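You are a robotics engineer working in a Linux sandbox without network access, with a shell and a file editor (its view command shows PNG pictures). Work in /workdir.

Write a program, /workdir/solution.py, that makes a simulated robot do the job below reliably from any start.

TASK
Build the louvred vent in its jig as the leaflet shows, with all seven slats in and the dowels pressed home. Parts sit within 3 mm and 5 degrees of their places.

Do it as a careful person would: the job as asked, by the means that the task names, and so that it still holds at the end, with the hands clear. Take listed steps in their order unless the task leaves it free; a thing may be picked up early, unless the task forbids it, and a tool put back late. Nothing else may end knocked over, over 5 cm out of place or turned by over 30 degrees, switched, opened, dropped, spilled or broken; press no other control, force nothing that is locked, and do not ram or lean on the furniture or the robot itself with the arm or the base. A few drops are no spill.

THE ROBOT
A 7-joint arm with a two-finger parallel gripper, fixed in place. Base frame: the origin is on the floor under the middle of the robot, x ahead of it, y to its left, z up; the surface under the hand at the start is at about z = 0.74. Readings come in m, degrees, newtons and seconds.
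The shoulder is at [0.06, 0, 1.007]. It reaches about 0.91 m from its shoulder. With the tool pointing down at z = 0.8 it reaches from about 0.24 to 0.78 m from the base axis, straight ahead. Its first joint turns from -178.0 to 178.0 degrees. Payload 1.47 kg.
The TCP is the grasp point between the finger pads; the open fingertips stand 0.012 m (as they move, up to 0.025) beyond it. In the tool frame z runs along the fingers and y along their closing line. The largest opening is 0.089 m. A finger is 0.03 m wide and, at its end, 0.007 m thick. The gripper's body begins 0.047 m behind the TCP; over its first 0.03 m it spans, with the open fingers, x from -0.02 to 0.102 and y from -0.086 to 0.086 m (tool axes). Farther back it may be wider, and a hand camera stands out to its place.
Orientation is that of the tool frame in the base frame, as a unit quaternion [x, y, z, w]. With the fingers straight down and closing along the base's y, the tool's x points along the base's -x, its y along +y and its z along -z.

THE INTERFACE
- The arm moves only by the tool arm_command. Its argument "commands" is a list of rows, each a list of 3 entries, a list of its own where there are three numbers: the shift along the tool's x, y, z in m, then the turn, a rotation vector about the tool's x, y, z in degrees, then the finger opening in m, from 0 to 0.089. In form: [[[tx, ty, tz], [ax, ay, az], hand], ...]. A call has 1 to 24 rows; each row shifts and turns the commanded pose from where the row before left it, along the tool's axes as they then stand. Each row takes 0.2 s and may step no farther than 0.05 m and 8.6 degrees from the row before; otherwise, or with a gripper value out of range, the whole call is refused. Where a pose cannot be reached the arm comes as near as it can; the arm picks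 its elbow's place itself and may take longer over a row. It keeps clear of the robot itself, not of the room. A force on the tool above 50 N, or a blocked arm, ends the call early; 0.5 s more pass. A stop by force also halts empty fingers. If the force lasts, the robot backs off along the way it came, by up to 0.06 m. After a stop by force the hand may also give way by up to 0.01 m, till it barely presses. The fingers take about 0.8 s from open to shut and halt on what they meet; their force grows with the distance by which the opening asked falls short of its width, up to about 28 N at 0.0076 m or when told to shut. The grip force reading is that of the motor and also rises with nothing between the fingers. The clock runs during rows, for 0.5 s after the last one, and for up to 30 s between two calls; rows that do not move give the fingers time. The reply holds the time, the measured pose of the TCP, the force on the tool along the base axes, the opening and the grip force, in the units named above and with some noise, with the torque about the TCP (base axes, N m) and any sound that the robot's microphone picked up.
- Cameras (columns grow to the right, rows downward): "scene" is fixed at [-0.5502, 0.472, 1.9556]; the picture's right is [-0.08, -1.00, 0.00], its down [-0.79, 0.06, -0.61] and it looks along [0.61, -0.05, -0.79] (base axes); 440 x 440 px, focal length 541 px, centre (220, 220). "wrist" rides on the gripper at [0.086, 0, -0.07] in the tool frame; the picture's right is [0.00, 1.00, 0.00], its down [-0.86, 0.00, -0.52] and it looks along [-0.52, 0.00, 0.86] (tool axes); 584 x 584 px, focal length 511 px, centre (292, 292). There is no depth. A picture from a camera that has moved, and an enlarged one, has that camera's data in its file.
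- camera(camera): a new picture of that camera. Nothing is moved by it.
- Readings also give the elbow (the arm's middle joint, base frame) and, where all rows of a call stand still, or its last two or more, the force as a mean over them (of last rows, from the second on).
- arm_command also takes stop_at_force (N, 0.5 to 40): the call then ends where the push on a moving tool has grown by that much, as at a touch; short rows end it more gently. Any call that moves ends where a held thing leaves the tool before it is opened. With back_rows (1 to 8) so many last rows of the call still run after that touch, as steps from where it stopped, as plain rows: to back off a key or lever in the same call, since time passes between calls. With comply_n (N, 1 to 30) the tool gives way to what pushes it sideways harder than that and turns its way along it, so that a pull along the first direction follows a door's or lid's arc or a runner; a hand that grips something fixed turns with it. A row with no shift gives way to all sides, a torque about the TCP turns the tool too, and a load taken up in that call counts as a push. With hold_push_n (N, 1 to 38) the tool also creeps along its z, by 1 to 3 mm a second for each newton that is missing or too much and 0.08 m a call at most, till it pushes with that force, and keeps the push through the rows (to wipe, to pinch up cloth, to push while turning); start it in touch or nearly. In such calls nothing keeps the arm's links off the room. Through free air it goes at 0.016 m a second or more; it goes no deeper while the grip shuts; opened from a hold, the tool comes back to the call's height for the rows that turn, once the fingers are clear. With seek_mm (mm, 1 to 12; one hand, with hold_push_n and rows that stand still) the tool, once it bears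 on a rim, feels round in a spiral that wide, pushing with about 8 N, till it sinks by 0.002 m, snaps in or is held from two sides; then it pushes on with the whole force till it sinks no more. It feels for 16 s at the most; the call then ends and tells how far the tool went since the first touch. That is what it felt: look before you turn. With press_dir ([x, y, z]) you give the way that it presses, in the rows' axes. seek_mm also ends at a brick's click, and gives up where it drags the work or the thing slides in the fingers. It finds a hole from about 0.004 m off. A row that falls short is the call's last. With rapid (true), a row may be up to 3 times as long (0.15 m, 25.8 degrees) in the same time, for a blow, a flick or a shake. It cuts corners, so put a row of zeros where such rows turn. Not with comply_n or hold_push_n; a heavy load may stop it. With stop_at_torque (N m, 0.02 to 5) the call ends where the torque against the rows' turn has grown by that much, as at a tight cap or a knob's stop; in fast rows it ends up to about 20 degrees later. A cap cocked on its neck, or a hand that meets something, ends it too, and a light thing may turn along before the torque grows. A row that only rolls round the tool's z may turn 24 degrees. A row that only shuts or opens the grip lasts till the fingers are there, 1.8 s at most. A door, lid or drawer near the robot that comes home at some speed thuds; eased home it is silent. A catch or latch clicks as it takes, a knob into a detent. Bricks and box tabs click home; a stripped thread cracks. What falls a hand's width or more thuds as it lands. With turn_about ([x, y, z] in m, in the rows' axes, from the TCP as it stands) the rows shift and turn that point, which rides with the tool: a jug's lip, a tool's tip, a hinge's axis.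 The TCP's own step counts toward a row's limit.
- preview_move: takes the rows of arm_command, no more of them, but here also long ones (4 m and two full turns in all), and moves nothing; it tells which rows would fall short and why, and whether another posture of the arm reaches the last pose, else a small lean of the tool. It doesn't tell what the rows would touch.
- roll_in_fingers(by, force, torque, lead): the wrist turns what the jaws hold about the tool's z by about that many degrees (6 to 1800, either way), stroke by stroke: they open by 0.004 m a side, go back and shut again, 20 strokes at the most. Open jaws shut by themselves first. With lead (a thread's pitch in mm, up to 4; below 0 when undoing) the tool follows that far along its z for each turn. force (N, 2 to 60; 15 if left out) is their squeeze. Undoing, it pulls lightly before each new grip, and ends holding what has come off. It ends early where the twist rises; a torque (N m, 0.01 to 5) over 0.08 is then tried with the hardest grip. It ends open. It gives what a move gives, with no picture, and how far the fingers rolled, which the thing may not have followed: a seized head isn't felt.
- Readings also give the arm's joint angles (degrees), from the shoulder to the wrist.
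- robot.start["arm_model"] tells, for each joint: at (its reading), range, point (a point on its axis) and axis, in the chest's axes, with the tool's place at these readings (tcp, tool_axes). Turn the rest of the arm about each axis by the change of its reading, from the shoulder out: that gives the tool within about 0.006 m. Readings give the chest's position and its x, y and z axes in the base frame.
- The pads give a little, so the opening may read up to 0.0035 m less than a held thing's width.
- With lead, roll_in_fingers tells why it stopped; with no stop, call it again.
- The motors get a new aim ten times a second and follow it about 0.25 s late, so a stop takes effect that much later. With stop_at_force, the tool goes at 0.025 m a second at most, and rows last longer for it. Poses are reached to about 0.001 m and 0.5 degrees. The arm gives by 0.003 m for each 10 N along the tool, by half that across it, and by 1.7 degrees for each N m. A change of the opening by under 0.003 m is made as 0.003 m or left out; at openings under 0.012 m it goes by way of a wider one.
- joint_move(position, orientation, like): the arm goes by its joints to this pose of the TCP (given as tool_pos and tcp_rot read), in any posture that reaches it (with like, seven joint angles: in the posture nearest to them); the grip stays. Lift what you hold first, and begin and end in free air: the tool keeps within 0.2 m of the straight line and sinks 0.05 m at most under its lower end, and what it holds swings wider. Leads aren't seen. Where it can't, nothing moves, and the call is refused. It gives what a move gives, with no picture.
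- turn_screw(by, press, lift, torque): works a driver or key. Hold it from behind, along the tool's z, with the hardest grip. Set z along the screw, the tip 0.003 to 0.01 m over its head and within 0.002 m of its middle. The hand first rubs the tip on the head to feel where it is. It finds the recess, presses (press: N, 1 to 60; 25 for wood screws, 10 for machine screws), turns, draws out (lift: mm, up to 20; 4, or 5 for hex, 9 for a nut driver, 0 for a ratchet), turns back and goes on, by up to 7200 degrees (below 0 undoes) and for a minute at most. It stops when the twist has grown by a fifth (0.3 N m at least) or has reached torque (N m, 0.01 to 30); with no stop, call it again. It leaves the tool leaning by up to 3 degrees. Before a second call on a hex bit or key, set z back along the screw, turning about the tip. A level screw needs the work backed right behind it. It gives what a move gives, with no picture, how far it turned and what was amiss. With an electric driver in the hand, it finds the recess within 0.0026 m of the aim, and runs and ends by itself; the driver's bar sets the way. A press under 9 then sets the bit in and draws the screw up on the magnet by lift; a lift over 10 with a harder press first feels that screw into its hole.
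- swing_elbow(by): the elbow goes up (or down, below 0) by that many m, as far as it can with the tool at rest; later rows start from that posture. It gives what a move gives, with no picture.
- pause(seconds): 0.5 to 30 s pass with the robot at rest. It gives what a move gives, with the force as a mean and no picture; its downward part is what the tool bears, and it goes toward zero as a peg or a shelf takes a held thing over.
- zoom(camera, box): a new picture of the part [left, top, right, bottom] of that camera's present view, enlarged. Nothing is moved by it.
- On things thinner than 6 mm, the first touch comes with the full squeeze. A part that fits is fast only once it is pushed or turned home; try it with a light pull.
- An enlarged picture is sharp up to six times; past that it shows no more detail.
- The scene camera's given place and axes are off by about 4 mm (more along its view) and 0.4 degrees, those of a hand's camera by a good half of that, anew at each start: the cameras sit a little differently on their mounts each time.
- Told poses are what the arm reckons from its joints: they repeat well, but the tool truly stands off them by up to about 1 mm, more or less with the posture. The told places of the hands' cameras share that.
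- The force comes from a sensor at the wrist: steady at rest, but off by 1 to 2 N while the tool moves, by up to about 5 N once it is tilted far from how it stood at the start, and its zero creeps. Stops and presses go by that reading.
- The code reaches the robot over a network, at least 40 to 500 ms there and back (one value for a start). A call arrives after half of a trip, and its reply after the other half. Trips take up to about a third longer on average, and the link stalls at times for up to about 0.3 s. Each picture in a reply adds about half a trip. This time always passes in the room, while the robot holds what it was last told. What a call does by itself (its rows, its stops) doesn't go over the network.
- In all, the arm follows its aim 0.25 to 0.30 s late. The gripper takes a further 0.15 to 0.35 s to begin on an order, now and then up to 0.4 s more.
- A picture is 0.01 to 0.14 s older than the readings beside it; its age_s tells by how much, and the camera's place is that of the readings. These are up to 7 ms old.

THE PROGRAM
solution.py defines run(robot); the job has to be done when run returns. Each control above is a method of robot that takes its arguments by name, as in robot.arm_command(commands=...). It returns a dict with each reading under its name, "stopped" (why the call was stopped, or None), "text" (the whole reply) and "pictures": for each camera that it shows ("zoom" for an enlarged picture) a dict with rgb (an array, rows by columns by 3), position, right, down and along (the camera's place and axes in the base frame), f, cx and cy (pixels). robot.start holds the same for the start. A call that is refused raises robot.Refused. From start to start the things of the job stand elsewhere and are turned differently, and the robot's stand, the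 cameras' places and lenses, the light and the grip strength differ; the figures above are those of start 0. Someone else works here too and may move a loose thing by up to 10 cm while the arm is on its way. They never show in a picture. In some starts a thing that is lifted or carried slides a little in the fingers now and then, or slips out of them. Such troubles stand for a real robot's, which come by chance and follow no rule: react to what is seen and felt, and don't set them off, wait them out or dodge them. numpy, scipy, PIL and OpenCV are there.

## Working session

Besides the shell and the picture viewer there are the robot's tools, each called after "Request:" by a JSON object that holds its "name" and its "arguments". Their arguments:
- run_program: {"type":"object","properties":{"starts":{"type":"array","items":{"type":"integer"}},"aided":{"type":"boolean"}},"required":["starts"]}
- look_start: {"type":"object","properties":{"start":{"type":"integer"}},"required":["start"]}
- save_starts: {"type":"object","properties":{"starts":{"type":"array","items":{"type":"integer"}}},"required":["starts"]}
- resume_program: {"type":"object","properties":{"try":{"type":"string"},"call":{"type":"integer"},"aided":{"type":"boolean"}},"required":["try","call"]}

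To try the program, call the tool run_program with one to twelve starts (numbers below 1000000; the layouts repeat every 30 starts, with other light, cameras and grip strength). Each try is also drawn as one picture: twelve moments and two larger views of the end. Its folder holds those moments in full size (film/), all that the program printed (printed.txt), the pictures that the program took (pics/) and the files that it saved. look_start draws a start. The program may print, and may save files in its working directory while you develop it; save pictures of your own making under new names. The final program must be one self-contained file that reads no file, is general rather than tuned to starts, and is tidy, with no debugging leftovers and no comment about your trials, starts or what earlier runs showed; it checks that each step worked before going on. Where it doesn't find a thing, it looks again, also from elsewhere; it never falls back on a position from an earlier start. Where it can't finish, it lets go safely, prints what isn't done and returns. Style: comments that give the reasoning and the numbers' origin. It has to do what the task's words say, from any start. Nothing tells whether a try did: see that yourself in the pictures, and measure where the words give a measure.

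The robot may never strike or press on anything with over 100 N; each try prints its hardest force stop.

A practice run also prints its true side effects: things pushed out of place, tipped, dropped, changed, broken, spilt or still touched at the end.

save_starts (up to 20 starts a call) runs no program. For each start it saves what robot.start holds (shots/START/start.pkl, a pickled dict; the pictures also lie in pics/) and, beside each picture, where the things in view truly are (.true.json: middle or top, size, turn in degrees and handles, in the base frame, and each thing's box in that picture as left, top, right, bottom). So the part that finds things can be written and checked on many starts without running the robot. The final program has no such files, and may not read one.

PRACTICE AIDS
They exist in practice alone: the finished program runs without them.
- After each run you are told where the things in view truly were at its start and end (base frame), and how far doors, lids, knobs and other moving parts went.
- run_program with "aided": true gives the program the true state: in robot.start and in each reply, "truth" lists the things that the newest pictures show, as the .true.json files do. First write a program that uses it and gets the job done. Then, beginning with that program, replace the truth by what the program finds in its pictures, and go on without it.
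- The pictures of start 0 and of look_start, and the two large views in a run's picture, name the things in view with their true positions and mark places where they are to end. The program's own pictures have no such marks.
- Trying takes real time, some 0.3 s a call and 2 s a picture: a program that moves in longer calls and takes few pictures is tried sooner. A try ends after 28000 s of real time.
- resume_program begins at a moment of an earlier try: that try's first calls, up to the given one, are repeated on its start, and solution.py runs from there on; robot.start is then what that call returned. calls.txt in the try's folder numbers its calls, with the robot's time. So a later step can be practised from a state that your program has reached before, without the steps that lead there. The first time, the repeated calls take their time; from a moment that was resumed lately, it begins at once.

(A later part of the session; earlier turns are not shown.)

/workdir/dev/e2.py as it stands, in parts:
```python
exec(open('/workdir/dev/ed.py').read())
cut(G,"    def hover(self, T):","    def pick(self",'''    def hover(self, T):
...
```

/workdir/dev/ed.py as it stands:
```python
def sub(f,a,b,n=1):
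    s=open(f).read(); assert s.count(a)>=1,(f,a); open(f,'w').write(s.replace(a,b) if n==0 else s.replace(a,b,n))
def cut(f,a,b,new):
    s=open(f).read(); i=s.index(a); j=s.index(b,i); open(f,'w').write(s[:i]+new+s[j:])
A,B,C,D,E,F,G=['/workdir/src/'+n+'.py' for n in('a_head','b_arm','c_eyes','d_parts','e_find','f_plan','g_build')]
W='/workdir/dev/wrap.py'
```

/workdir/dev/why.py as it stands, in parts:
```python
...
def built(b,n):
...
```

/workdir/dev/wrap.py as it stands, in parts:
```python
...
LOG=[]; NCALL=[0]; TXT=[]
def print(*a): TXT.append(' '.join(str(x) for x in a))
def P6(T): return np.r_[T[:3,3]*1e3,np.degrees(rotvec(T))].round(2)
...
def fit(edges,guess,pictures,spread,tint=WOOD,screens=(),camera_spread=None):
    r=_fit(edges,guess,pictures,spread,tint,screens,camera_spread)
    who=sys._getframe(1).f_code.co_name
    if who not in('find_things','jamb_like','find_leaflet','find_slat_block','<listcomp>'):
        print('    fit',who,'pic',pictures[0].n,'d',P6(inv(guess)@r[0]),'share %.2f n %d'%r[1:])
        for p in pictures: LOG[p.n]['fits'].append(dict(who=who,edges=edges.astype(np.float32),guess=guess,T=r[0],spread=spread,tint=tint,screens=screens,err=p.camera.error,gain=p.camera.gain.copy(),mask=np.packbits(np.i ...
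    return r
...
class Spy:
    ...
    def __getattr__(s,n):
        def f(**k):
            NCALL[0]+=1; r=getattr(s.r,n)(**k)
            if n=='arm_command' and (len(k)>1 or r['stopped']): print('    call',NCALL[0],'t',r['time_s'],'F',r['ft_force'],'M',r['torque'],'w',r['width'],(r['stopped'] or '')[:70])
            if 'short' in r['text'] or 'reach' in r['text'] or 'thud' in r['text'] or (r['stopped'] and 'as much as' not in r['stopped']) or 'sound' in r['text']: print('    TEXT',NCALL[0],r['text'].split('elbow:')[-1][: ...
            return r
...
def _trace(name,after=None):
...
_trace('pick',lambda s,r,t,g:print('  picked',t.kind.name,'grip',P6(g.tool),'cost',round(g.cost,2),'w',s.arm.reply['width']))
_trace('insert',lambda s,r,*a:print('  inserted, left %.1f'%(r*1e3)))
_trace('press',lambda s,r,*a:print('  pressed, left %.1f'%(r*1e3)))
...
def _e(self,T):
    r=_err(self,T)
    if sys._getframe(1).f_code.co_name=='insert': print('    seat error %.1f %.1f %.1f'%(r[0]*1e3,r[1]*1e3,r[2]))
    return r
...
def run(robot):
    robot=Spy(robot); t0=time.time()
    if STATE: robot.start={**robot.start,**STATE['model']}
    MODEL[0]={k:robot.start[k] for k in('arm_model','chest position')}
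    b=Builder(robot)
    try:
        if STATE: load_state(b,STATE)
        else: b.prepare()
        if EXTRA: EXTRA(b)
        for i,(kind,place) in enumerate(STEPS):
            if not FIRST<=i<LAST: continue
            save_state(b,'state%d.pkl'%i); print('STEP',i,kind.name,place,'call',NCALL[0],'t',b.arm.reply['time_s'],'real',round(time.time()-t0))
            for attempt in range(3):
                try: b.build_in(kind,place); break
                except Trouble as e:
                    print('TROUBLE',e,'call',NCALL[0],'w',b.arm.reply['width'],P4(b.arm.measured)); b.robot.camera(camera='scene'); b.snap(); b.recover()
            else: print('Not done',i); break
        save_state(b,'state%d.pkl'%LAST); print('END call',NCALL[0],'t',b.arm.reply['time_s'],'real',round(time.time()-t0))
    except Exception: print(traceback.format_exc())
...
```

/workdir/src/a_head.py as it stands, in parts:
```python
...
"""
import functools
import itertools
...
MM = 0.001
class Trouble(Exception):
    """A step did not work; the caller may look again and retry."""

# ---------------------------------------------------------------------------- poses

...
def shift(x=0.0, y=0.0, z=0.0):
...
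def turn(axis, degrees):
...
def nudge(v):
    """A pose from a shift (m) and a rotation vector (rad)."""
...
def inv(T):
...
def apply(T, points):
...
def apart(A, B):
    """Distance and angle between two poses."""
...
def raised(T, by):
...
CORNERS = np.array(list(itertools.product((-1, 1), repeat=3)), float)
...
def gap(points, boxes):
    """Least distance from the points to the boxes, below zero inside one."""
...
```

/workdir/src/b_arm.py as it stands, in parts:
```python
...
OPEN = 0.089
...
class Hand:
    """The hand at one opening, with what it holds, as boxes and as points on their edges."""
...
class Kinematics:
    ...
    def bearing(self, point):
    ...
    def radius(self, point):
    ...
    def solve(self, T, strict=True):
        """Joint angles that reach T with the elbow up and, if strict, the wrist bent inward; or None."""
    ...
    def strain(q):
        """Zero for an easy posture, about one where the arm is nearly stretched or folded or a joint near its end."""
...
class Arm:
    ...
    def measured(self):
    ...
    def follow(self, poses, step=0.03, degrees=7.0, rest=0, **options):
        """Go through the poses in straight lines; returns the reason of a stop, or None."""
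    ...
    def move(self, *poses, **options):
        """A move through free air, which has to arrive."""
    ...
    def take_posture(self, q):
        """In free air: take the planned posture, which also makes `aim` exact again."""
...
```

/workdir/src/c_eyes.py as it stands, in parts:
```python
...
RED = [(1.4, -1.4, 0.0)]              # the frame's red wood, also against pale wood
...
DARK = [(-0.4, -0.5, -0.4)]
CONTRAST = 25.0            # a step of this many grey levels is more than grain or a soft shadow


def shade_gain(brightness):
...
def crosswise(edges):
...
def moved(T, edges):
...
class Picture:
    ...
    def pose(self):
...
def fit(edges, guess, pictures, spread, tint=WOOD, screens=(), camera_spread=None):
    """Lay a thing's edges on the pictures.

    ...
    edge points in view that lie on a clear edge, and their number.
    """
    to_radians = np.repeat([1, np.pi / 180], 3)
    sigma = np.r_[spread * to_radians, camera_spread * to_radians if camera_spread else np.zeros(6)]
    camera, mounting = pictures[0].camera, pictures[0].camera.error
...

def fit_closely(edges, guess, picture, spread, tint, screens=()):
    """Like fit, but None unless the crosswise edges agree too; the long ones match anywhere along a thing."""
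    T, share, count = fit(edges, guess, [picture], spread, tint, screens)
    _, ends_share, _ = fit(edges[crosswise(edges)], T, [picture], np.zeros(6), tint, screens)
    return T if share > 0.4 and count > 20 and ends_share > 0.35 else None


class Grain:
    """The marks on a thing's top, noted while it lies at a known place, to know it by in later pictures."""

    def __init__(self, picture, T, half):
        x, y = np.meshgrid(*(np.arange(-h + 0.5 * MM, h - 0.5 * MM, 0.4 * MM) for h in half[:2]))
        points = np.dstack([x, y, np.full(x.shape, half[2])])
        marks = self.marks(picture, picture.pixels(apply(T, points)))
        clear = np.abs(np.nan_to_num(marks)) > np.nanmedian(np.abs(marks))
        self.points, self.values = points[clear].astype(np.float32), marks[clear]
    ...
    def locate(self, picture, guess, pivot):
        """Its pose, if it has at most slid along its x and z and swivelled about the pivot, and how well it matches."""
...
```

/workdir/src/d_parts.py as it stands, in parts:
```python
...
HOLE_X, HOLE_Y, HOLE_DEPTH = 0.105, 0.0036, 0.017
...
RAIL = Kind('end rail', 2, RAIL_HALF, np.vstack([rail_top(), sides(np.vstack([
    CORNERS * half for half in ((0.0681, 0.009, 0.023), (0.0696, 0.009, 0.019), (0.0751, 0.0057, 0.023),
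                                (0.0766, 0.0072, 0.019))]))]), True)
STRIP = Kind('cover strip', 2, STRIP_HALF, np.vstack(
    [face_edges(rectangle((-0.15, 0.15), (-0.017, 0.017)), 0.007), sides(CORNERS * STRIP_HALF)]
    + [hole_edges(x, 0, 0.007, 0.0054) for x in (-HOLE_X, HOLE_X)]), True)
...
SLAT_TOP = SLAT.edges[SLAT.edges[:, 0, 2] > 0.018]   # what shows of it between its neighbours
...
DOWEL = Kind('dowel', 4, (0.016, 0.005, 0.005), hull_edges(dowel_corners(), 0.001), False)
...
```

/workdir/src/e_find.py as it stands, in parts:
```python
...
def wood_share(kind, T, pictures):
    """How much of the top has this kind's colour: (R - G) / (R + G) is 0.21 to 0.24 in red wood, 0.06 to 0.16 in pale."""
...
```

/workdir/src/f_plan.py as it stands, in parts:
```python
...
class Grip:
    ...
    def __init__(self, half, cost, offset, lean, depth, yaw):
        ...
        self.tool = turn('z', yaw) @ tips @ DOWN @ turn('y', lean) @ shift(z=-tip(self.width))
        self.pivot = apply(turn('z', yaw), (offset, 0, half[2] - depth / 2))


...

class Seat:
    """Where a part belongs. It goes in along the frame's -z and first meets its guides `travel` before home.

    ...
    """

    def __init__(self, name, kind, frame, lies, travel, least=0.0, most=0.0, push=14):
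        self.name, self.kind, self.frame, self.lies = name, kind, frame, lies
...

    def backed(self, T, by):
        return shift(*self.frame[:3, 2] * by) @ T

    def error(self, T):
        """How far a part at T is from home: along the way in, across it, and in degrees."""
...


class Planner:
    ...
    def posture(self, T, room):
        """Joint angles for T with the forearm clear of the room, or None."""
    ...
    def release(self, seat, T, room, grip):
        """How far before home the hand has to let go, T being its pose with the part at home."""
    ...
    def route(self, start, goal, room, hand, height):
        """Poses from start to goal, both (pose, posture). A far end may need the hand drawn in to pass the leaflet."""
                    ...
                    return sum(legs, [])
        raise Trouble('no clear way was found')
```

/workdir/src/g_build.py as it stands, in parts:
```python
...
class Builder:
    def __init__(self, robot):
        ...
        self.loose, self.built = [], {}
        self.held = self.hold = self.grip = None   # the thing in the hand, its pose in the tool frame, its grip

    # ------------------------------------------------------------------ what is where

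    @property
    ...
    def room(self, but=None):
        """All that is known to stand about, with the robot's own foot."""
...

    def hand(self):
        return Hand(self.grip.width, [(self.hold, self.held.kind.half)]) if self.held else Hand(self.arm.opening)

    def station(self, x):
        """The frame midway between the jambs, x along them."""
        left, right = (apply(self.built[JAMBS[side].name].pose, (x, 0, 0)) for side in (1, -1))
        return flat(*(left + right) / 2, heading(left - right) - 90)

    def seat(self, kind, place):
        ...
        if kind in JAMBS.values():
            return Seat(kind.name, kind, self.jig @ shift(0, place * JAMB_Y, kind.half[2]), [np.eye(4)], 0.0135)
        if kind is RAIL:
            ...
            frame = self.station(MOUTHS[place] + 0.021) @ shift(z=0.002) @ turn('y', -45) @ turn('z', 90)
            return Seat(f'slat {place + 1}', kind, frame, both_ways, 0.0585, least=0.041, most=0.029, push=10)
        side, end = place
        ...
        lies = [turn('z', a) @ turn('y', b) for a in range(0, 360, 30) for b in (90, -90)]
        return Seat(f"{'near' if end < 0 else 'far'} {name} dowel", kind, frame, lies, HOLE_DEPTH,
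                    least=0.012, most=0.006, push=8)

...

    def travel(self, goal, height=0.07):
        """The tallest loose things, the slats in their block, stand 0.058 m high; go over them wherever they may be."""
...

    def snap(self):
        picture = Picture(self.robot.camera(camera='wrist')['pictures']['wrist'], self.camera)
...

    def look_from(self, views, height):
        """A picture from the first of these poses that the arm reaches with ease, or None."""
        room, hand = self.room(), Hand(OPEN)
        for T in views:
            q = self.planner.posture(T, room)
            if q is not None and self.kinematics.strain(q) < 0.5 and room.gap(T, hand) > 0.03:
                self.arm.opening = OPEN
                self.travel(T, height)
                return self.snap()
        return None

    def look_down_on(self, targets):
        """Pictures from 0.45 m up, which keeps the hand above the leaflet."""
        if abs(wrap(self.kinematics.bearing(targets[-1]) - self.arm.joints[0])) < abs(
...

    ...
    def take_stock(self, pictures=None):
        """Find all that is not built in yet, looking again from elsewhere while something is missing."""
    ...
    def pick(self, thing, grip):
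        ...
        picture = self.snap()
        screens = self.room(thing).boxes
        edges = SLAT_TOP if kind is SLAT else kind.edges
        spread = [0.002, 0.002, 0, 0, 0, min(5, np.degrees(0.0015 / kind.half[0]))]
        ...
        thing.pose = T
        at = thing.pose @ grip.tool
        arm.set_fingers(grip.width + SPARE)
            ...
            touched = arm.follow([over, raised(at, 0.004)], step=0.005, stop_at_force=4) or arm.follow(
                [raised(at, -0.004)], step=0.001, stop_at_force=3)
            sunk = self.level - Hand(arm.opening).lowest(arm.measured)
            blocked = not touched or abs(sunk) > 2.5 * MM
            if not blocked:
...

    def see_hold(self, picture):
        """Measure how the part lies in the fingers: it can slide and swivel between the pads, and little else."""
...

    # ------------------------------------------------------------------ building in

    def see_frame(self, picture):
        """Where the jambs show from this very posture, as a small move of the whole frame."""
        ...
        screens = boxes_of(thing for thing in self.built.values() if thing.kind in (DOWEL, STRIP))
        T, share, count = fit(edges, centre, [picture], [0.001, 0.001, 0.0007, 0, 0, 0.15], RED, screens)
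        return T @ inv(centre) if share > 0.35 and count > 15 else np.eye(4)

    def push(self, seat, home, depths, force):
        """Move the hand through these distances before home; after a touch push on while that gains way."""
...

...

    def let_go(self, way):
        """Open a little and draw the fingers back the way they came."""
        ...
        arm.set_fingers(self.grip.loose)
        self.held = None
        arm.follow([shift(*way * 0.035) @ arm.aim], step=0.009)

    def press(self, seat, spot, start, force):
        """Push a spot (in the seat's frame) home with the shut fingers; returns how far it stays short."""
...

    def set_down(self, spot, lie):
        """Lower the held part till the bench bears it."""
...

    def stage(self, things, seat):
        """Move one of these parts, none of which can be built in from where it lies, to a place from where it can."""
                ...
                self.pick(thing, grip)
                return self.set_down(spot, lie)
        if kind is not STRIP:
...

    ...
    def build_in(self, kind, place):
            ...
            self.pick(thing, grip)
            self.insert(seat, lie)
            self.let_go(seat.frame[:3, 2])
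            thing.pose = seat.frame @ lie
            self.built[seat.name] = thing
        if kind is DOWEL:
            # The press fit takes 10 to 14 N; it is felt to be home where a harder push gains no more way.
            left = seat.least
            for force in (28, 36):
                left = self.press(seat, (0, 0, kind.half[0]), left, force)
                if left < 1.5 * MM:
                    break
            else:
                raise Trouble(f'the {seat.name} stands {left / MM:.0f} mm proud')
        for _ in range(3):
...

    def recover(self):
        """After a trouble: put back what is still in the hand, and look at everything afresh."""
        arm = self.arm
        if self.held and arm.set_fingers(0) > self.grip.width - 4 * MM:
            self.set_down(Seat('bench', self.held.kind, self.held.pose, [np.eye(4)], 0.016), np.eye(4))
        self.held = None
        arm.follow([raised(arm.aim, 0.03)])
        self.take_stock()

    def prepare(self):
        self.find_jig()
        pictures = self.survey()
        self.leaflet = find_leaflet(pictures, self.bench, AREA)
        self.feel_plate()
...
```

```bash
cd /workdir; cp -r src src_bak17 2>/dev/null; cat > /tmp/e.py <<'EOF'
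exec(open('/workdir/dev/ed.py').read())
sub(A,'''# ---------------------------------------------------------------------------- poses''','''class NoWay(Trouble):
    """No clear way leads to a pose; nothing has moved."""


# ---------------------------------------------------------------------------- poses''')
cut(C,'def fit_closely(','class Grain','''def fit_closely(edges, guess, picture, spread, tint, screens=()):
    """Like fit, but None unless the crosswise edges agree too; the long ones match anywhere along a thing."""
    sigma = spread * TO_RADIANS
    loosest = np.argmax(sigma * np.repeat([1, np.linalg.norm(edges[:, 0], axis=1).max()], 3))
    for off in (0, -1.5, 1.5):
        T = guess @ nudge(off * sigma * np.eye(6)[loosest])
        for _ in range(2):   # the second time the guess no longer pulls
            T, share, count = fit(edges, T, [picture], spread, tint, screens)
        _, ends_share, _ = fit(edges[crosswise(edges)], T, [picture], np.zeros(6), tint, screens)
        if share > 0.4 and count > 20 and ends_share > 0.35:
            return T
    return None


''')
sub(C,'''    to_radians = np.repeat([1, np.pi / 180], 3)
    sigma = np.r_[spread * to_radians, camera_spread * to_radians if''','''    sigma = np.r_[spread * TO_RADIANS, camera_spread * TO_RADIANS if''')
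sub(C,'''soft shadow
''','''soft shadow
TO_RADIANS = np.repeat([1, np.pi / 180], 3)
''')
# ---- planning
sub(F,"raise Trouble('no clear way was found')","raise NoWay('no clear way was found')")
cut(F,'class Seat:','    def backed(','''# Ways into the guides, in mm: a shift toward the end on the camera's side, a shift across, and how far that end and
# the other are past the guides' rim. A jamb or a slat has 1 mm of play or less, so one end goes in first with room
# to spare and then guides the other. A slat meets its groove's lower wall 7.7 mm before the sharp lip of the upper
# one, so it passes the first on the far side and then leans on it to pass the lip.
JAMB_ENTRY = [(-3, 0, -4, -12), (-3, 0, 5, -3), (1, 0, 5, -3), (1, 0, 5, 5), (0, 0, 7, 7)]
SLAT_ENTRY = [(-2, -1, -4, -10), (-2, -1, 5, -1), (0.8, -1, 5, -1), (0.8, -1, 5, 5), (0, 1, 5, 5), (0, 1, 11.5, 11.5)]
PLAIN_ENTRY = [(0, 0, -4, -4), (0, 0, 7, 7)]
DOWEL_ENTRY = [(0, 0, -10, -10), (0, 0, 4, 4)]
# After a miss the part is aimed anew, and then off to each side by a little more than its play (mm along, across).
AIMS = [(0, 0), (0, 0), (1.5, 0), (-1.5, 0), (0, 1.4), (0, -1.4), (3, 0), (-3, 0)]


class Seat:
    """Where a part belongs. It goes in along the frame's -z and first meets its guides `travel` before home.

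    `lies` are its possible poses in that frame. The hand takes it in at least to `least` before
    home, and at most to `most`, with a push of no more than `push`.
    """

    def __init__(self, name, kind, frame, lies, travel, entry=PLAIN_ENTRY, least=0.0, most=0.0, push=14):
        self.name, self.kind, self.frame, self.lies = name, kind, frame, lies
        self.travel, self.entry, self.least, self.most, self.push = travel, entry, least, most, push

    def stations(self, ahead):
        """The entry as moves in the seat's frame; ahead is 1 if the camera is on the frame's +x side, else -1."""
        half = self.kind.half
        return [shift(ahead * along, across, self.travel - (lead + trail) / 2 - half[2])
                @ turn('y', np.degrees(ahead * (lead - trail) / (2 * half[0]))) @ shift(z=half[2])
                for along, across, lead, trail in np.array(self.entry) * MM]

    def foot(self, T):
        """The level, along the way in, of the foremost corner of a part at T."""
        return apply(inv(self.frame) @ T, CORNERS * self.kind.half)[:, 2].min()

''')
# ---- job
sub(G,"[np.eye(4)], 0.0135)","[np.eye(4)], 0.0135,\n                        JAMB_ENTRY)")
sub(G,"both_ways, 0.0585, least","both_ways, 0.0585, SLAT_ENTRY, least")
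sub(G,"lies, HOLE_DEPTH,\n","lies, HOLE_DEPTH, DOWEL_ENTRY,\n")
sub(G,"push=10)","push=14)")
sub(G,'''its pose in the tool frame, its grip
''','''its pose in the tool frame, its grip
        self.grain = None                          # the marks on it
        self.engaged = None                        # the seat whose guides it may be in
''')
cut(G,'    def hand(self):','    def station(','''    def hand(self):
        """What it holds may have slid down by some millimetres."""
        if not self.held:
            return Hand(self.arm.opening)
        return Hand(self.grip.width, [(self.hold @ shift(*-by * self.grip.way), self.held.kind.half) for by in (0, 0.012)])

''')
cut(G,'    def travel(self','    def snap(','''    def travel(self, goal, height=0.06):
        """The tallest loose things, the slats in their block, stand 0.058 m high; go over them wherever they may be."""
        arm, q = self.arm, self.kinematics.solve(goal, strict=False)
        if q is None:
            raise NoWay('a pose is out of reach')
        poses = self.planner.route((arm.aim, arm.joints), (goal, q), self.room(self.held), self.hand(), height)
        arm.move(*poses, step=0.03 if self.held else 0.045, degrees=8.4, rest=1)
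        arm.take_posture(arm.joints if self.held else q)

    def rise(self, by):
        """Feel the way up and, since that helps at full stretch, a little toward the shoulder."""
        arm = self.arm
        inward = turn('z', self.kinematics.bearing(arm.aim[:3, 3]))[:3, 0] * np.sign(0.45 - self.kinematics.radius(arm.aim[:3, 3]))
        arm.follow([raised(arm.aim, by / 2), shift(*inward * by / 4) @ raised(arm.aim, by)], step=0.005, stop_at_force=6)

''')
cut(G,'''        room, hand = self.room(), Hand(OPEN)
        for T in views:''','    def look_down_on','''        room, hand = self.room(), Hand(OPEN)
        self.arm.opening = OPEN
        for T in views:
            q = self.planner.posture(T, room)
            if q is not None and self.kinematics.strain(q) < 0.5 and room.gap(T, hand) > 0.03:
                with contextlib.suppress(NoWay):
                    self.travel(T, height)
                    return self.snap()
        return None

''')
sub(A,'import functools','import contextlib\nimport functools')
sub(F,'''        self.pivot = apply(''','''        self.way = np.array([0, 0, 1.0])
        self.pivot = apply(''')
cut(G,'''        screens = self.room(thing).boxes
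        edges = SLAT_TOP''','''        at = thing.pose @ grip.tool''','''        spread = [0.0025, 0.002, 0, 0, 0, min(5, np.degrees(0.0015 / kind.half[0]))]
        T = fit_closely(kind.close, thing.pose, picture, spread, kind.tint, self.room(thing).boxes)
        if T is None or wood_share(kind, T, [picture]) < 0.8:
            raise Trouble(f'the {kind.name} is not where it was')
        thing.pose = T
        self.grain = Grain(picture, T, kind.half) if kind.red else None
''')
sub(G,"[raised(at, -0.004)], step=0.001","[raised(at, -0.008)], step=0.001")
sub(G,"abs(sunk) > 2.5 * MM","abs(sunk) > 3.5 * MM")
cut(G,'    def see_hold(','    # ------------------------------------------------------------------ building in','''    def holds(self):
        return self.held is not None and self.arm.reply['width'] > self.grip.width - 4 * MM

    def see_hold(self, picture, pushed):
        """Measure how the part lies in the fingers, where it can slide and swivel; returns whether it was seen.

        The camera lies in the plane of these moves, so edges alone can't well tell them apart. Red wood has
        a grain that does. A slat has none: it is taken to slide down when carried and to swivel when pushed.
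        """
        kind, pivot = self.held.kind, shift(*self.grip.pivot)
        if not self.holds():
            raise Trouble(f'the {kind.name} slipped out of the fingers')
        if kind is DOWEL:   # the pads hide it
            return True
        guess, found = picture.tool @ self.hold, None
        if kind.red:
            T, match = self.grain.locate(picture, guess, self.grip.pivot)
            if match > 0.45:   # true matches reach 0.6 and more
                guess = found = T
            spreads = [(1, 1, 1)] + [(4, 4, 4)] * (found is None)
        else:
            spreads = [(0.3, 0.3, 1), (0.3, 0.3, 5)] if pushed else [(0.8, 0.8, 0.3), (0.5, 5, 0.3)]
        for along, down, swivel in spreads:
            T = fit_closely(moved(inv(pivot), kind.close), guess @ pivot, picture,
                            [along * MM, 0.5 * MM, down * MM, 0.2, swivel, 0.2], kind.tint)
            if T is not None:
                found = T @ inv(pivot)
                break
        if found is not None:
            self.hold = inv(picture.tool) @ found
            self.grain = Grain(picture, found, kind.half) if kind.red else None
        return found is not None

''')
sub(G,"[0.001, 0.001, 0.0007, 0, 0, 0.15], RED","[0.0022, 0.0022, 0.0015, 0, 0, 0.2], RED")
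cut(G,'    def push(self','    def let_go(','''    def before(self, seat, lie):
        """The hand's pose for a picture of the held part together with its guides."""
        T = seat.backed(seat.frame @ lie @ inv(self.hold), seat.travel + 0.015)
        if seat.kind is STRIP:   # it would hide its dowels, so look from beside them
            return shift(*0.035 * np.sign(apply(inv(self.jig), seat.frame[:3, 3])[1]) * self.jig[:3, 1]) @ T
        if seat.kind is RAIL:    # its tail shows best over the dark plate
            return shift(*-0.025 * np.sign(T[:3, 0] @ seat.frame[:3, 0]) * seat.frame[:3, 0]) @ T
        return T

    def push(self, seat, home, short):
        """Take the hand to `short` before home; after a touch push on while that gains way."""
        arm, left = self.arm, np.inf
        goal = seat.backed(home, short or -1.5 * MM)
        while True:
            stopped = arm.follow([goal], step=0.003, rest=2, stop_at_force=seat.push)
            before, left = left, (arm.measured[:3, 3] - home[:3, 3]) @ seat.frame[:3, 2]
            if not stopped or before - left < MM or left < short + 1.5 * MM:
                return left

    def enter(self, seat, lie, drift, aim):
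        """One try at the seat; returns whether the part is in."""
        arm = self.arm
        frame, tool = drift @ seat.frame @ shift(*np.array(aim) * MM), lie @ inv(self.hold)
        home = frame @ tool
        short = self.planner.release(seat, home, self.room(), self.grip)
        if short is None:
            raise Trouble(f'the {seat.name} has slid too far in the fingers')
        first, *others = (frame @ station @ tool for station in seat.stations(1 if tool[0, 0] > 0 else -1))
        arm.move(*[seat.backed(first, 0.008)] * 2, first, step=0.012, rest=2)
        idle = np.array(arm.reply['torque'])

        def caught():
            # A part that catches at one end swivels between the pads, which takes 0.3 N m but hardly any force.
            return abs((arm.reply['torque'] - idle) @ home[:3, 1]) > 0.25

        self.engaged = seat
        # The arm lags its aim, so it rests at each corner.
        arm.follow([T for T in others for _ in range(3)], step=0.002, stop_at_force=seat.push)
        entered = (arm.measured[:3, 3] - home[:3, 3]) @ frame[:3, 2] < seat.travel - 2.5 * MM and not caught()
        if entered:
            self.push(seat, home, short)
            entered = not (short and caught())
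        picture = self.snap()
        self.see_hold(picture, True)
        along, across, angle = seat.error(inv(drift) @ picture.tool @ self.hold)
        if seat.kind is RAIL and along < seat.travel - 0.015 and angle < 2.5:
            return True   # both tails are in; if it sticks it would lift the jambs, so it is pressed home instead
        return entered and along < seat.least + 0.003 and across < 0.004 and angle < 2.5

    def back_out(self):
        """Draw the held part out of its guides; returns False if it is stuck there."""
        arm, seat = self.arm, self.engaged
        by = seat.foot(seat.frame @ seat.lies[0]) + seat.travel + 0.012 - seat.foot(arm.aim @ self.hold)
        if arm.follow([seat.backed(arm.aim, by)], step=0.004, stop_at_force=20):
            return False
        self.engaged = None
        return True

    def insert(self, seat, lie):
        """Take the held part into its seat."""
        self.travel(self.before(seat, lie))
        # Nothing shows how a dowel lies in the fingers after a miss, so it gets fewer tries before a fresh grip.
        for count, aim in enumerate(AIMS[1:6] if seat.kind is DOWEL else AIMS):
            if count:
                self.arm.move(self.before(seat, lie), step=0.008, rest=1)
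            picture = self.snap()
            if not self.see_hold(picture, count > 0):
                raise Trouble(f'the {seat.kind.name} is not seen in the fingers')
            if self.enter(seat, lie, self.see_frame(picture), aim) or not self.back_out():
                return
        raise Trouble(f'the {seat.name} does not go in')

''')
sub(G,'''        self.held = None
        arm.follow([shift(*way''','''        self.held = self.engaged = None
        arm.follow([shift(*way''')
cut(G,'    def set_down(','    def stage(','''    def set_down(self, T):
        """Lower the held part to T, or till something bears it if it has slid in the fingers."""
        thing, home = self.held, T @ inv(self.hold)
        self.travel(raised(home, 0.035))
        if not self.arm.follow([raised(home, -0.012)], step=0.002, stop_at_force=3):
            raise Trouble(f'the bench was not felt under the {thing.kind.name}')
        self.let_go(T[:3, :3] @ self.grip.way)
        thing.pose = pose(T[:3, :3], [*thing.pose[:2, 3], T[2, 3]])
        self.loose.append(thing)

''')
sub(G,"return self.set_down(spot, lie)","return self.set_down(spot.frame @ lie)")
sub(G,'''            self.insert(seat, lie)
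            self.let_go(seat.frame[:3, 2])
            thing.pose = seat.frame @ lie
            self.built[seat.name] = thing
''','''            self.insert(seat, lie)
            self.let_go(seat.frame[:3, 2])
            left = seat.error(thing.pose)[0]
            thing.pose = seat.frame @ lie
            self.built[seat.name] = thing
            if kind.red and left > 2 * MM:
                self.press(seat, (0, 0, kind.half[2]), left, 25)
''')
sub(G,"if left < 1.5 * MM:\n                    break\n            else:\n                raise","if left < 1.5 * MM:\n                    break\n            if left > 2.8 * MM:\n                raise")
cut(G,'    def recover(','    def prepare(','''    def recover(self):
        """After a trouble: put back what is still in the hand, and look at everything afresh."""
        arm = self.arm
        with contextlib.suppress(Trouble):
            arm.follow([arm.aim])
            if self.holds() and (not self.engaged or self.back_out()):
                self.set_down(self.held.pose)
        if self.held:
            self.let_go(self.engaged.frame[:3, 2] if self.engaged else np.array([0, 0, 1]))
        self.rise(0.04)
        self.take_stock()

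''')
# ---- tracing
sub(W,"_trace('insert',lambda s,r,*a:print('  inserted, left %.1f'%(r*1e3)))","""_trace('enter',lambda s,r,seat,lie,drift,aim:print('  entered',r,'aim',aim,'drift',(P6(inv(seat.frame)@drift@seat.frame))[[0,1,2,5]]))
_trace('back_out',lambda s,r:print('  backed out',r))
_sh=Builder.see_hold
def _see_hold(s,pic,pushed):
    h=s.hold; pv=shift(*s.grip.pivot); r=_sh(s,pic,pushed)
    if s.held.kind is not DOWEL: print('    hold pic',pic.n,r,P6(inv(h@pv)@s.hold@pv)[[0,1,2,4]])
    return r
Builder.see_hold=_see_hold
_gl=Grain.locate
def _loc(s,pic,guess,pivot):
    r=_gl(s,pic,guess,pivot); pv=shift(*pivot); print('    grain %.2f'%r[1],P6(inv(guess@pv)@r[0]@pv)[[0,2,4]]); return r
Grain.locate=_loc
_fc=fit_closely
def fit_closely(edges,guess,picture,spread,tint,screens=()):
    r=_fc(edges,guess,picture,spread,tint,screens); who=sys._getframe(1).f_code.co_name
    if who=='pick' or r is None: print('    close',who,'pic',picture.n,None if r is None else P6(inv(guess)@r))
    LOG[picture.n]['fits'].append(dict(who=who,edges=edges.astype(np.float32),guess=guess,T=guess if r is None else r,spread=spread,tint=tint,screens=screens,err=picture.camera.error,gain=picture.camera.gain.copy(),mask=np.packbits(np.isnan(picture.rgb[...,0]))))
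    return r""")
sub(W,"'find_slat_block','<listcomp>')","'find_slat_block','<listcomp>','fit_closely')")
sub(W,"co_name=='insert'","co_name=='enter'")
sub(W,"if n=='arm_command' and (len(k)>1 or r['stopped'])","if n=='arm_command' and (len(k)>1 or r['stopped'] or sys._getframe(3).f_code.co_name=='enter')")
sub(W,"for attempt in range(3):","for attempt in range(4):")
EOF
python /tmp/e.py && python dev/mk.py 0 17 && python -c "import solution" && sed -n '/def pick/,/def holds/p' src/g_build.py | head -30; cat dev/sets.py | head -40
```

```text
    def pick(self, thing, grip):
        """Look at the thing from just above, grip it and lift it."""
        arm, kind = self.arm, thing.kind
        self.hover(thing.pose @ grip.tool)
        picture = self.snap()
        spread = [0.0025, 0.002, 0, 0, 0, min(5, np.degrees(0.0015 / kind.half[0]))]
        T = fit_closely(kind.close, thing.pose, picture, spread, kind.tint, self.room(thing).boxes)
        if T is None or wood_share(kind, T, [picture]) < 0.8:
            raise Trouble(f'the {kind.name} is not where it was')
        thing.pose = T
        self.grain = Grain(picture, T, kind.half) if kind.red else None
        at = thing.pose @ grip.tool
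        arm.set_fingers(grip.width + SPARE)
        sunk, over = 0.0, raised(at, 0.03)
        if kind is DOWEL:
            # The pads have to reach nearly down to the bench, so they feel for it.
            touched = arm.follow([over, raised(at, 0.004)], step=0.005, stop_at_force=4) or arm.follow(
                [raised(at, -0.008)], step=0.001, stop_at_force=3)
            sunk = self.level - Hand(arm.opening).lowest(arm.measured)
            blocked = not touched or abs(sunk) > 3.5 * MM
            if not blocked:
                at = raised(at, -sunk)
                arm.move(at)
        else:
            blocked = arm.follow([over, at], step=0.005, stop_at_force=5)
        if blocked:
            arm.follow([over])
            raise Trouble(f'the fingers met something beside the {kind.name}')
        tool = raised(arm.measured, sunk)
        width = arm.set_fingers(0)
exec(open('/workdir/dev/lib.py').read())
import os
SETS={0:'15:0',3:'15:3',**{k:'16:%d'%k for k in (1,4,5,6,7,8,9,10,11,13,15,19)}}
def truth(i):
    out=[]
    for f in glob.glob(f'/workdir/shots/{i%30}/pics/*.true.json'):
        for t in json.load(open(f))['things']:
            if not any(np.linalg.norm(np.array(t['centre'])-o[1])<.003 for o in out): out.append((t['name'],np.array(t['centre']),t['yaw']))
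    return out
def wrist(e,cam):
    p=Picture(e['data'],cam); p.cover(placed(p.tool,finger_boxes(OPEN)),1.5*MM); return p
def getset(k):
    L=load(SETS[k]); cal=[i for i,e in enumerate(L) if any(f['who']=='calibrate' for f in e['fits'])]
    f=[f for f in L[cal[0]]['fits'] if f['who']=='calibrate'][-1]; cam=Camera(); cam.error=f['err']
    stops=apply(f['T'],[[(x,y,0.0135) for y in np.linspace(-0.06,0.06,25)] for x in (-0.159,0.159)])
    cam.gain*=JIG_WOOD/np.nanmedian(np.vstack([wrist(L[i],cam).sample(stops,np.eye(3)).reshape(-1,3) for i in cal]),0)
    return L,cam,f['T'],[e for e in L[1:cal[0]]][-8:],[L[i] for i in cal]
```

Request:
{"name": "run_program", "arguments": {"starts": [1,7,8,10]}}

```text
start 1: the program ran to its end; ended at 911 s after 499 calls; force stops 0; side effects: none; picture: runs/021_start1/film.png
truly, at the start (base frame, m): jamb middle [0.18, 0.566, 0.763], turned -137.0 degrees; end rail middle [0.36, 0.195, 0.763], turned -120.0 degrees; cover strip middle [0.15, 0.747, 0.747], turned 51.0 degrees; jamb middle [0.128, 0.605, 0.763], turned -131.0 degrees; end rail middle [0.414, 0.216, 0.763], turned 46.0 degrees; cover strip middle [-0.053, 0.763, 0.747], turned -169.0 degrees; slat middle [0.598, 0.36, 0.773], turned -55.0 degrees; slat middle [0.574, 0.341, 0.773], turned -55.0 degrees; slat middle [0.546, 0.326, 0.773], turned -55.0 degrees; slat middle [0.522, 0.307, 0.773], turned -55.0 degrees; slat middle [0.497, 0.287, 0.773], turned -55.0 degrees; slat middle [0.47, 0.273, 0.773], turned -55.0 degrees; slat middle [0.446, 0.253, 0.773], turned -55.0 degrees; dowel middle [0.651, 0.157, 0.745], turned -13.0 degrees; dowel middle [0.446, 0.412, 0.745], turned -2.0 degrees; dowel middle [0.63, 0.467, 0.745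], turned -12.0 degrees
truly, at the end (base frame, m): jamb middle [0.253, 0.525, 0.775], turned -135.0 degrees; end rail middle [0.219, 0.374, 0.775], turned -135.0 degrees; cover strip middle [0.15, 0.747, 0.747], turned 51.0 degrees; jamb middle [0.37, 0.409, 0.775], turned -135.0 degrees; end rail middle [0.404, 0.56, 0.775], turned 45.0 degrees; cover strip middle [-0.053, 0.763, 0.747], turned -169.0 degrees; slat middle [0.377, 0.532, 0.777], turned 135.0 degrees; slat middle [0.355, 0.511, 0.777], turned 135.0 degrees; slat middle [0.333, 0.489, 0.777], turned 135.0 degrees; slat middle [0.311, 0.467, 0.777], turned 135.0 degrees; slat middle [0.289, 0.445, 0.777], turned 135.0 degrees; slat middle [0.268, 0.423, 0.777], turned 135.0 degrees; slat middle [0.246, 0.401, 0.777], turned 135.0 degrees; dowel middle [0.651, 0.157, 0.745], turned -13.0 degrees; dowel middle [0.503, 0.134, 0.745], turned -84.0 degrees; dowel middle [0.176, 0.453, 0.797], turned 53.0 degrees
TROUBLE the far left dowel has slid too far in the fingers call 313 w ; TROUBLE the fingers met something beside the dowel call 366 w 0.0199 [; TROUBLE the fingers met something beside the dowel call 412 w 0.0203 [; TROUBLE the fingers met something beside the dowel call 459 w 0.0203 [; Not done 12; END call 499 t 910.9 real 1094

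start 7: the program ran to its end; ended at 1287 s after 582 calls; force stops 0; side effects: none; picture: runs/021_start7/film.png
truly, at the start (base frame, m): jamb middle [0.424, 0.172, 0.763], turned 179.0 degrees; end rail middle [0.3, -0.299, 0.763], turned -178.0 degrees; cover strip middle [0.402, 0.378, 0.747], turned 169.0 degrees; jamb middle [0.461, 0.271, 0.763], turned -4.0 degrees; end rail middle [0.365, -0.239, 0.763], turned 1.0 degrees; cover strip middle [0.549, 0.486, 0.747], turned -173.0 degrees; slat middle [0.598, -0.271, 0.773], turned -106.0 degrees; slat middle [0.567, -0.264, 0.773], turned -106.0 degrees; slat middle [0.539, -0.252, 0.773], turned -106.0 degrees; slat middle [0.508, -0.245, 0.773], turned -106.0 degrees; slat middle [0.478, -0.238, 0.773], turned -106.0 degrees; slat middle [0.449, -0.226, 0.773], turned -106.0 degrees; slat middle [0.419, -0.219, 0.773], turned -106.0 degrees; leaflet middle [0.744, 0.077, 0.873], turned -91.0 degrees
truly, at the end (base frame, m): jamb middle [0.45, 0.092, 0.775], turned 180.0 degrees; end rail middle [0.319, 0.009, 0.775], turned 180.0 degrees; cover strip middle [0.45, 0.096, 0.805], turned 180.0 degrees; jamb middle [0.45, -0.073, 0.775], turned -180.0 degrees; end rail middle [0.581, 0.009, 0.775], turned 0.0 degrees; cover strip middle [0.45, -0.076, 0.805], turned 0.0 degrees; slat middle [0.543, 0.009, 0.777], turned 90.0 degrees; slat middle [0.512, 0.009, 0.777], turned 90.0 degrees; slat middle [0.481, 0.009, 0.777], turned 90.0 degrees; slat middle [0.45, 0.01, 0.777], turned 90.0 degrees; slat middle [0.419, 0.009, 0.777], turned 90.0 degrees; slat middle [0.388, 0.009, 0.777], turned 90.0 degrees; slat middle [0.357, 0.009, 0.777], turned 90.0 degrees; dowel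 middle [0.345, 0.095, 0.797], turned 4.0 degrees; dowel middle [0.555, 0.095, 0.797], turned 173.0 degrees; dowel middle [0.345, -0.076, 0.797], turned 178.0 degrees
TROUBLE the jig cannot be looked into call 166 w 0.0127 [ 345.2   14.2; TROUBLE a pose was not reached call 458 w 0.0099 [556.  -98.7 852.6 -8; END call 582 t 1286.2 real 1697

start 8: the program ran to its end; ended at 1394 s after 733 calls; force stops 0; side effects: none; picture: runs/021_start8/film.png
truly, at the start (base frame, m): jamb middle [0.228, 0.526, 0.763], turned -133.0 degrees; end rail middle [0.616, 0.026, 0.763], turned 42.0 degrees; cover strip middle [0.133, 0.586, 0.747], turned 47.0 degrees; jamb middle [0.195, 0.563, 0.763], turned -135.0 degrees; end rail middle [0.491, 0.204, 0.763], turned 32.0 degrees; cover strip middle [0.105, 0.737, 0.747], turned -131.0 degrees; slat middle [0.718, 0.343, 0.773], turned -46.0 degrees; slat middle [0.697, 0.32, 0.773], turned -46.0 degrees; slat middle [0.672, 0.302, 0.773], turned -46.0 degrees; slat middle [0.651, 0.279, 0.773], turned -46.0 degrees; slat middle [0.63, 0.256, 0.773], turned -46.0 degrees; slat middle [0.605, 0.237, 0.773], turned -46.0 degrees; slat middle [0.584, 0.215, 0.773], turned -46.0 degrees; dowel middle [0.382, 0.168, 0.745], turned 6.0 degrees; dowel middle [0.475, 0.105, 0.745], turned 167.0 degrees; dowel middle [0.574, 0.379, 0.745], turned -3.0 degrees
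truly, at the end (base frame, m): jamb middle [0.324, 0.454, 0.775], turned -135.0 degrees; end rail middle [0.474, 0.488, 0.775], turned 45.0 degrees; cover strip middle [0.321, 0.457, 0.805], turned 45.0 degrees; jamb middle [0.44, 0.337, 0.775], turned -135.0 degrees; end rail middle [0.289, 0.303, 0.775], turned 45.0 degrees; cover strip middle [0.442, 0.335, 0.805], turned -135.0 degrees; slat middle [0.447, 0.462, 0.777], turned 135.0 degrees; slat middle [0.425, 0.44, 0.777], turned 135.0 degrees; slat middle [0.403, 0.418, 0.777], turned 135.0 degrees; slat middle [0.382, 0.396, 0.777], turned 135.0 degrees; slat middle [0.359, 0.374, 0.777], turned 135.0 degrees; slat middle [0.338, 0.352, 0.777], turned 135.0 degrees; slat middle [0.315, 0.331, 0.777], turned 135.0 degrees; dowel middle [0.247, 0.383, 0.797], turned 43.0 degrees; dowel middle [0.395, 0.531, 0.797], turned -106.0 degrees; dowel middle [0.368, 0.261, 0.797], turned -136.0 degrees
TROUBLE the slat 5 does not go in call 256 w 0.0071 [355.4 362.3 847.3; TROUBLE the far left dowel does not go in call 442 w 0.0097 [381.  545; TROUBLE the part slipped out of the fingers call 486 w 0.0 [463.4 130.; END call 733 t 1393.1 real 1971

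start 10: the program ran to its end; ended at 1060 s after 493 calls; force stops 0; side effects: none; picture: runs/021_start10/film.png
truly, at the start (base frame, m): jamb middle [0.509, 0.264, 0.763], turned 3.0 degrees; end rail middle [0.296, -0.223, 0.763], turned -4.0 degrees; cover strip middle [0.451, 0.388, 0.747], turned 3.0 degrees; jamb middle [0.486, 0.324, 0.763], turned -178.0 degrees; end rail middle [0.349, -0.335, 0.763], turned -7.0 degrees; cover strip middle [0.418, 0.538, 0.747], turned -38.0 degrees; slat middle [0.571, -0.189, 0.773], turned -103.0 degrees; slat middle [0.54, -0.185, 0.773], turned -103.0 degrees; slat middle [0.51, -0.174, 0.773], turned -103.0 degrees; slat middle [0.48, -0.169, 0.773], turned -103.0 degrees; slat middle [0.449, -0.164, 0.773], turned -103.0 degrees; slat middle [0.42, -0.154, 0.773], turned -103.0 degrees; slat middle [0.389, -0.149, 0.773], turned -103.0 degrees; dowel middle [0.63, -0.154, 0.745], turned 26.0 degrees; dowel middle [0.268, -0.049, 0.745], turned 156.0 degrees; dowel middle [0.284, -0.341, 0.745], turned -174.0 degrees
truly, at the end (base frame, m): jamb middle [0.45, 0.142, 0.775], turned 180.0 degrees; end rail middle [0.319, 0.06, 0.775], turned 0.0 degrees; cover strip middle [0.45, 0.145, 0.805], turned 0.0 degrees; jamb middle [0.45, -0.023, 0.775], turned 180.0 degrees; end rail middle [0.581, 0.059, 0.775], turned 0.0 degrees; cover strip middle [0.45, -0.027, 0.805], turned -180.0 degrees; slat middle [0.543, 0.06, 0.777], turned 90.0 degrees; slat middle [0.512, 0.06, 0.777], turned 90.0 degrees; slat middle [0.481, 0.06, 0.777], turned 90.0 degrees; slat middle [0.45, 0.06, 0.777], turned 90.0 degrees; slat middle [0.419, 0.06, 0.777], turned 90.0 degrees; slat middle [0.388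, 0.059, 0.777], turned 90.0 degrees; slat middle [0.357, 0.059, 0.777], turned 90.0 degrees; dowel middle [0.345, -0.026, 0.797], turned -1.0 degrees; dowel middle [0.345, 0.145, 0.797], turned -177.0 degrees; dowel middle [0.555, 0.145, 0.797], turned -175.0 degrees
END call 493 t 1059.3 real 1393
```

View /workdir/runs/021_start10/film.png

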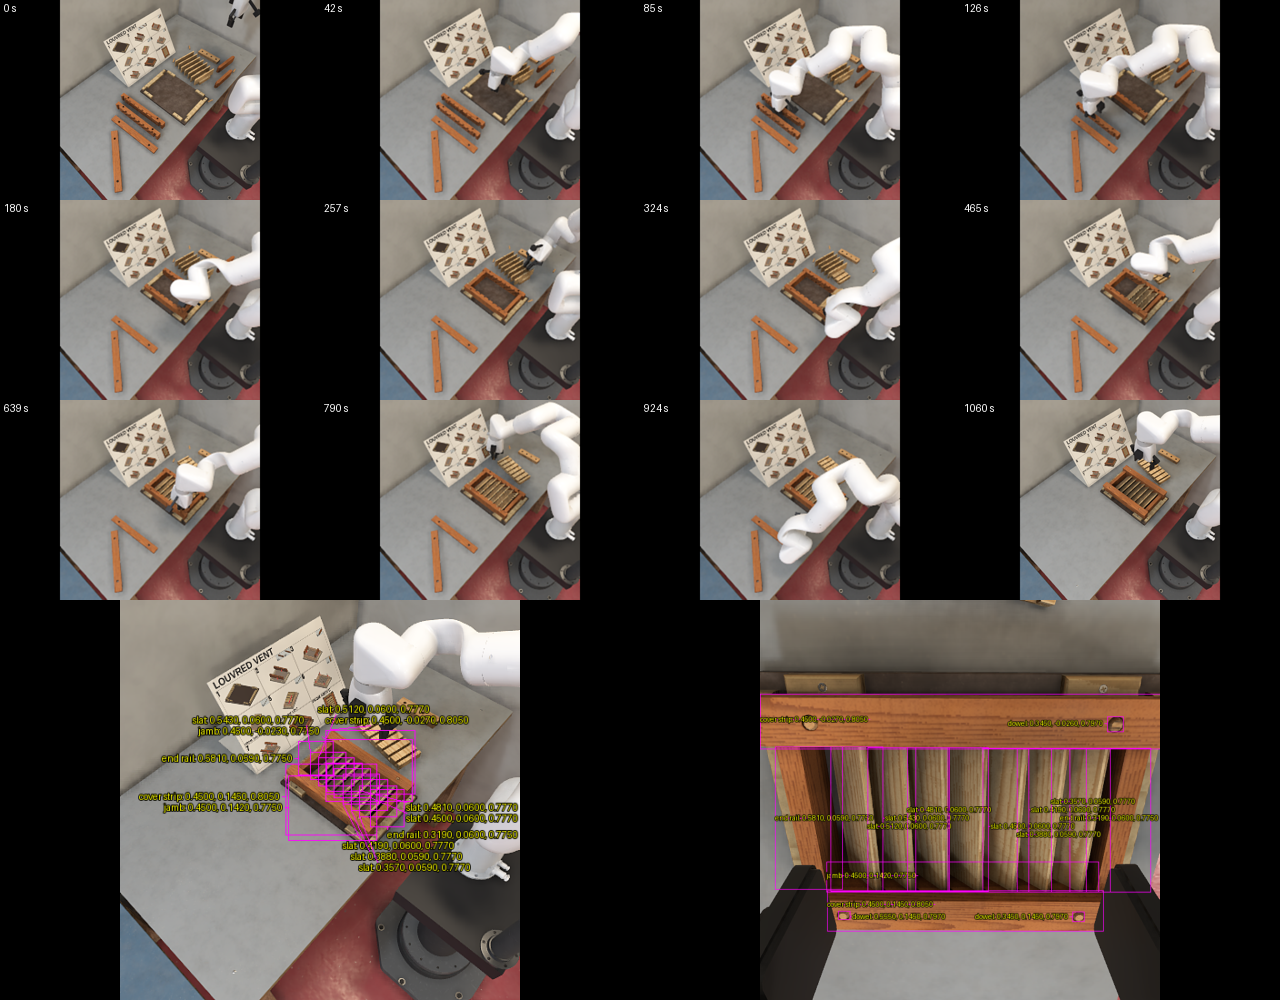

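```bash
cd /workdir; awk '/STEP 11/{p=1} p' runs/021_start1/log.txt | grep -v "^    at\|frame\b\|look_into\|STOCK" | cut -c1-150 | head -70
```

```text
STEP 11 dowel (1, -1) call 258 t 520.2 real 639
    close pick pic 56 [-0.3  -0.04  0.    0.    0.    0.75]
    call 265 t 532.8 F [0.1, -0.1, -0.3] M [0.02, 0.0, 0.03] w 0.0203 
    call 266 t 534.5 F [0.0, 0.3, 0.0] M [0.03, 0.0, 0.02] w 0.0203 stopped in row 6: the force on the tool changed by as much as was aske
  picked dowel grip [-18.14   0.    23.13 159.66   0.    83.11] cost 0.5 w 0.0101
    call 277 t 550.8 F [0.3, 0.0, -0.1] M [-0.02, 0.02, -0.04] w 0.0101 
    call 278 t 553.2 F [0.6, -0.4, 1.3] M [-0.04, 0.0, -0.03] w 0.0101 
    call 279 t 554.6 F [0.3, -0.8, 3.2] M [-0.1, -0.02, -0.05] w 0.0101 
    seat error 9.1 0.2 0.1
  entered True aim (0, 0) drift [-0.13  0.07 -0.63  0.  ]
    call 284 t 562.3 F [-0.1, -0.7, 0.7] M [-0.04, 0.03, 0.0] w 0.0 stopped in row 10: the force on the tool changed by as much as was ask
  pressed, left -0.6
    fit see_seated pic 59 d [ 0.03  0.05  0.04  0.    0.   -0.  ] share 1.00 n 44
  checked, left -0.0
STEP 12 dowel (1, 1) call 301 t 582.7 real 734
    close pick pic 60 [-0.53  0.21  0.    0.    0.    0.56]
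    call 305 t 592.4 F [0.1, -0.1, -0.1] M [-0.01, 0.01, 0.03] w 0.0199 
    call 306 t 594.7 F [-0.1, -0.3, 0.4] M [0.02, 0.01, 0.04] w 0.0199 stopped in row 9: the force on the tool changed by as much as was aske
  picked dowel grip [-18.14   0.    23.13 159.66   0.    83.11] cost 0.5 w 0.0101
TROUBLE the far left dowel has slid too far in the fingers call 313 w 0.0101 [302.9 608.1 846.6 165.1]
    call 319 t 619.3 F [0.0, -0.5, 0.4] M [0.02, -0.01, 0.02] w 0.0101 stopped in row 21: the force on the tool changed by as much as was ask
  set down [630.5 466.3 745.1  78.3]
    call 322 t 624.8 F [0.1, 0.0, -0.4] M [0.02, -0.01, 0.02] w 0.0157 
    close pick pic 79 [-0.55 -0.35  0.    0.    0.    0.84]
    call 364 t 697.8 F [0.0, -0.2, -0.3] M [0.03, -0.01, 0.04] w 0.0199 
    call 365 t 698.9 F [-0.1, -0.3, 0.0] M [0.01, 0.0, 0.03] w 0.0199 stopped in row 3: the force on the tool changed by as much as was aske
TROUBLE the fingers met something beside the dowel call 366 w 0.0199 [625.3 446.8 798.   77.7]
    call 370 t 703.3 F [0.1, -0.1, -0.4] M [0.03, -0.01, 0.03] w 0.0199 
    close pick pic 97 [-0.6  -0.01  0.    0.    0.    0.57]
    call 410 t 773.8 F [0.2, -0.2, -0.4] M [0.04, 0.0, 0.05] w 0.0199 
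    call 411 t 775.1 F [-0.2, 0.0, 0.4] M [-0.05, -0.01, 0.02] w 0.0199 stopped in row 4: the force on the tool changed by as much as was aske
TROUBLE the fingers met something beside the dowel call 412 w 0.0203 [624.6 446.6 797.5  78.4]
    call 416 t 779.5 F [0.1, -0.1, -0.5] M [0.06, -0.01, 0.04] w 0.0203 
    close pick pic 115 [-0.99 -0.17  0.    0.    0.    0.6 ]
    call 457 t 852.9 F [0.2, -0.1, -0.4] M [0.04, 0.0, 0.05] w 0.0203 
    call 458 t 854.1 F [-0.2, -0.1, 0.5] M [-0.05, 0.04, 0.02] w 0.0203 stopped in row 3: the force on the tool changed by as much as was aske
TROUBLE the fingers met something beside the dowel call 459 w 0.0203 [624.3 446.4 797.4  78.4]
    call 463 t 858.5 F [0.2, 0.1, -0.5] M [0.04, 0.0, 0.04] w 0.0203 
Not done 12
END call 499 t 910.9 real 1094
```

```bash
cd /workdir; grep -n -B3 "call 305\|call 364\|call 410" runs/021_start1/log.txt | cut -c1-170; grep -E "^ *(305|306|307|364|365|366)\b" runs/021_start1/calls.txt | cut -c1-400; ls runs/021_start1; grep STOCK runs/021_start1/log.txt | tail -1
```

```text
279-STEP 12 dowel (1, 1) call 301 t 582.7 real 734
280-    at [626.5 449.2 833.2  77.8] q [  27   44    6   90   84   33 -118] off [ 0.05 -0.4   0.13]
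281-    close pick pic 60 [-0.53  0.21  0.    0.    0.    0.56]
282:    call 305 t 592.4 F [0.1, -0.1, -0.1] M [-0.01, 0.01, 0.03] w 0.0199 
--
308-STOCK [('cover strip', -53, 763, 747, -169), ('cover strip', 151, 747, 747, 51), ('dowel block', 608, 205, 750, 45), ('dowel', 652, 157, 745, 76), ('dowel', 629, 468,
309-    at [624.5 447.7 832.2  77.5] q [  30   44    1   91   95   39 -125] off [0.36 0.32 0.14]
310-    close pick pic 79 [-0.55 -0.35  0.    0.    0.    0.84]
311:    call 364 t 697.8 F [0.0, -0.2, -0.3] M [0.03, -0.01, 0.04] w 0.0199 
--
331-STOCK [('cover strip', -53, 763, 747, -169), ('cover strip', 151, 747, 747, 51), ('dowel block', 608, 205, 750, 45), ('dowel', 652, 157, 745, 76), ('dowel', 629, 467,
332-    at [624.8 447.4 832.2  78. ] q [  24   44    9   91   91   36 -126] off [-0.08  0.06 -0.02]
333-    close pick pic 97 [-0.6  -0.01  0.    0.    0.    0.57]
334:    call 410 t 773.8 F [0.2, -0.2, -0.4] M [0.04, 0.0, 0.05] w 0.0199 
305 592.4 s arm_command
306 594.7 s arm_command
307 595.5 s arm_command
364 697.8 s arm_command
365 698.9 s arm_command
366 699.9 s arm_command
calls.txt
film
film.png
log.pkl
log.txt
pics
printed.txt
solution.py
state0.pkl
state1.pkl
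state10.pkl
state11.pkl
state12.pkl
state17.pkl
state2.pkl
state3.pkl
state4.pkl
state5.pkl
state6.pkl
state7.pkl
state8.pkl
state9.pkl
STOCK [('cover strip', -53, 763, 747, -169), ('cover strip', 151, 747, 747, 51), ('dowel block', 608, 205, 750, 45), ('dowel', 652, 157, 745, 76), ('dowel', 629, 468, 745, 78), ('dowel', 503, 134, 745, -174)] [446.1 662.1 744.8  44.5]
```

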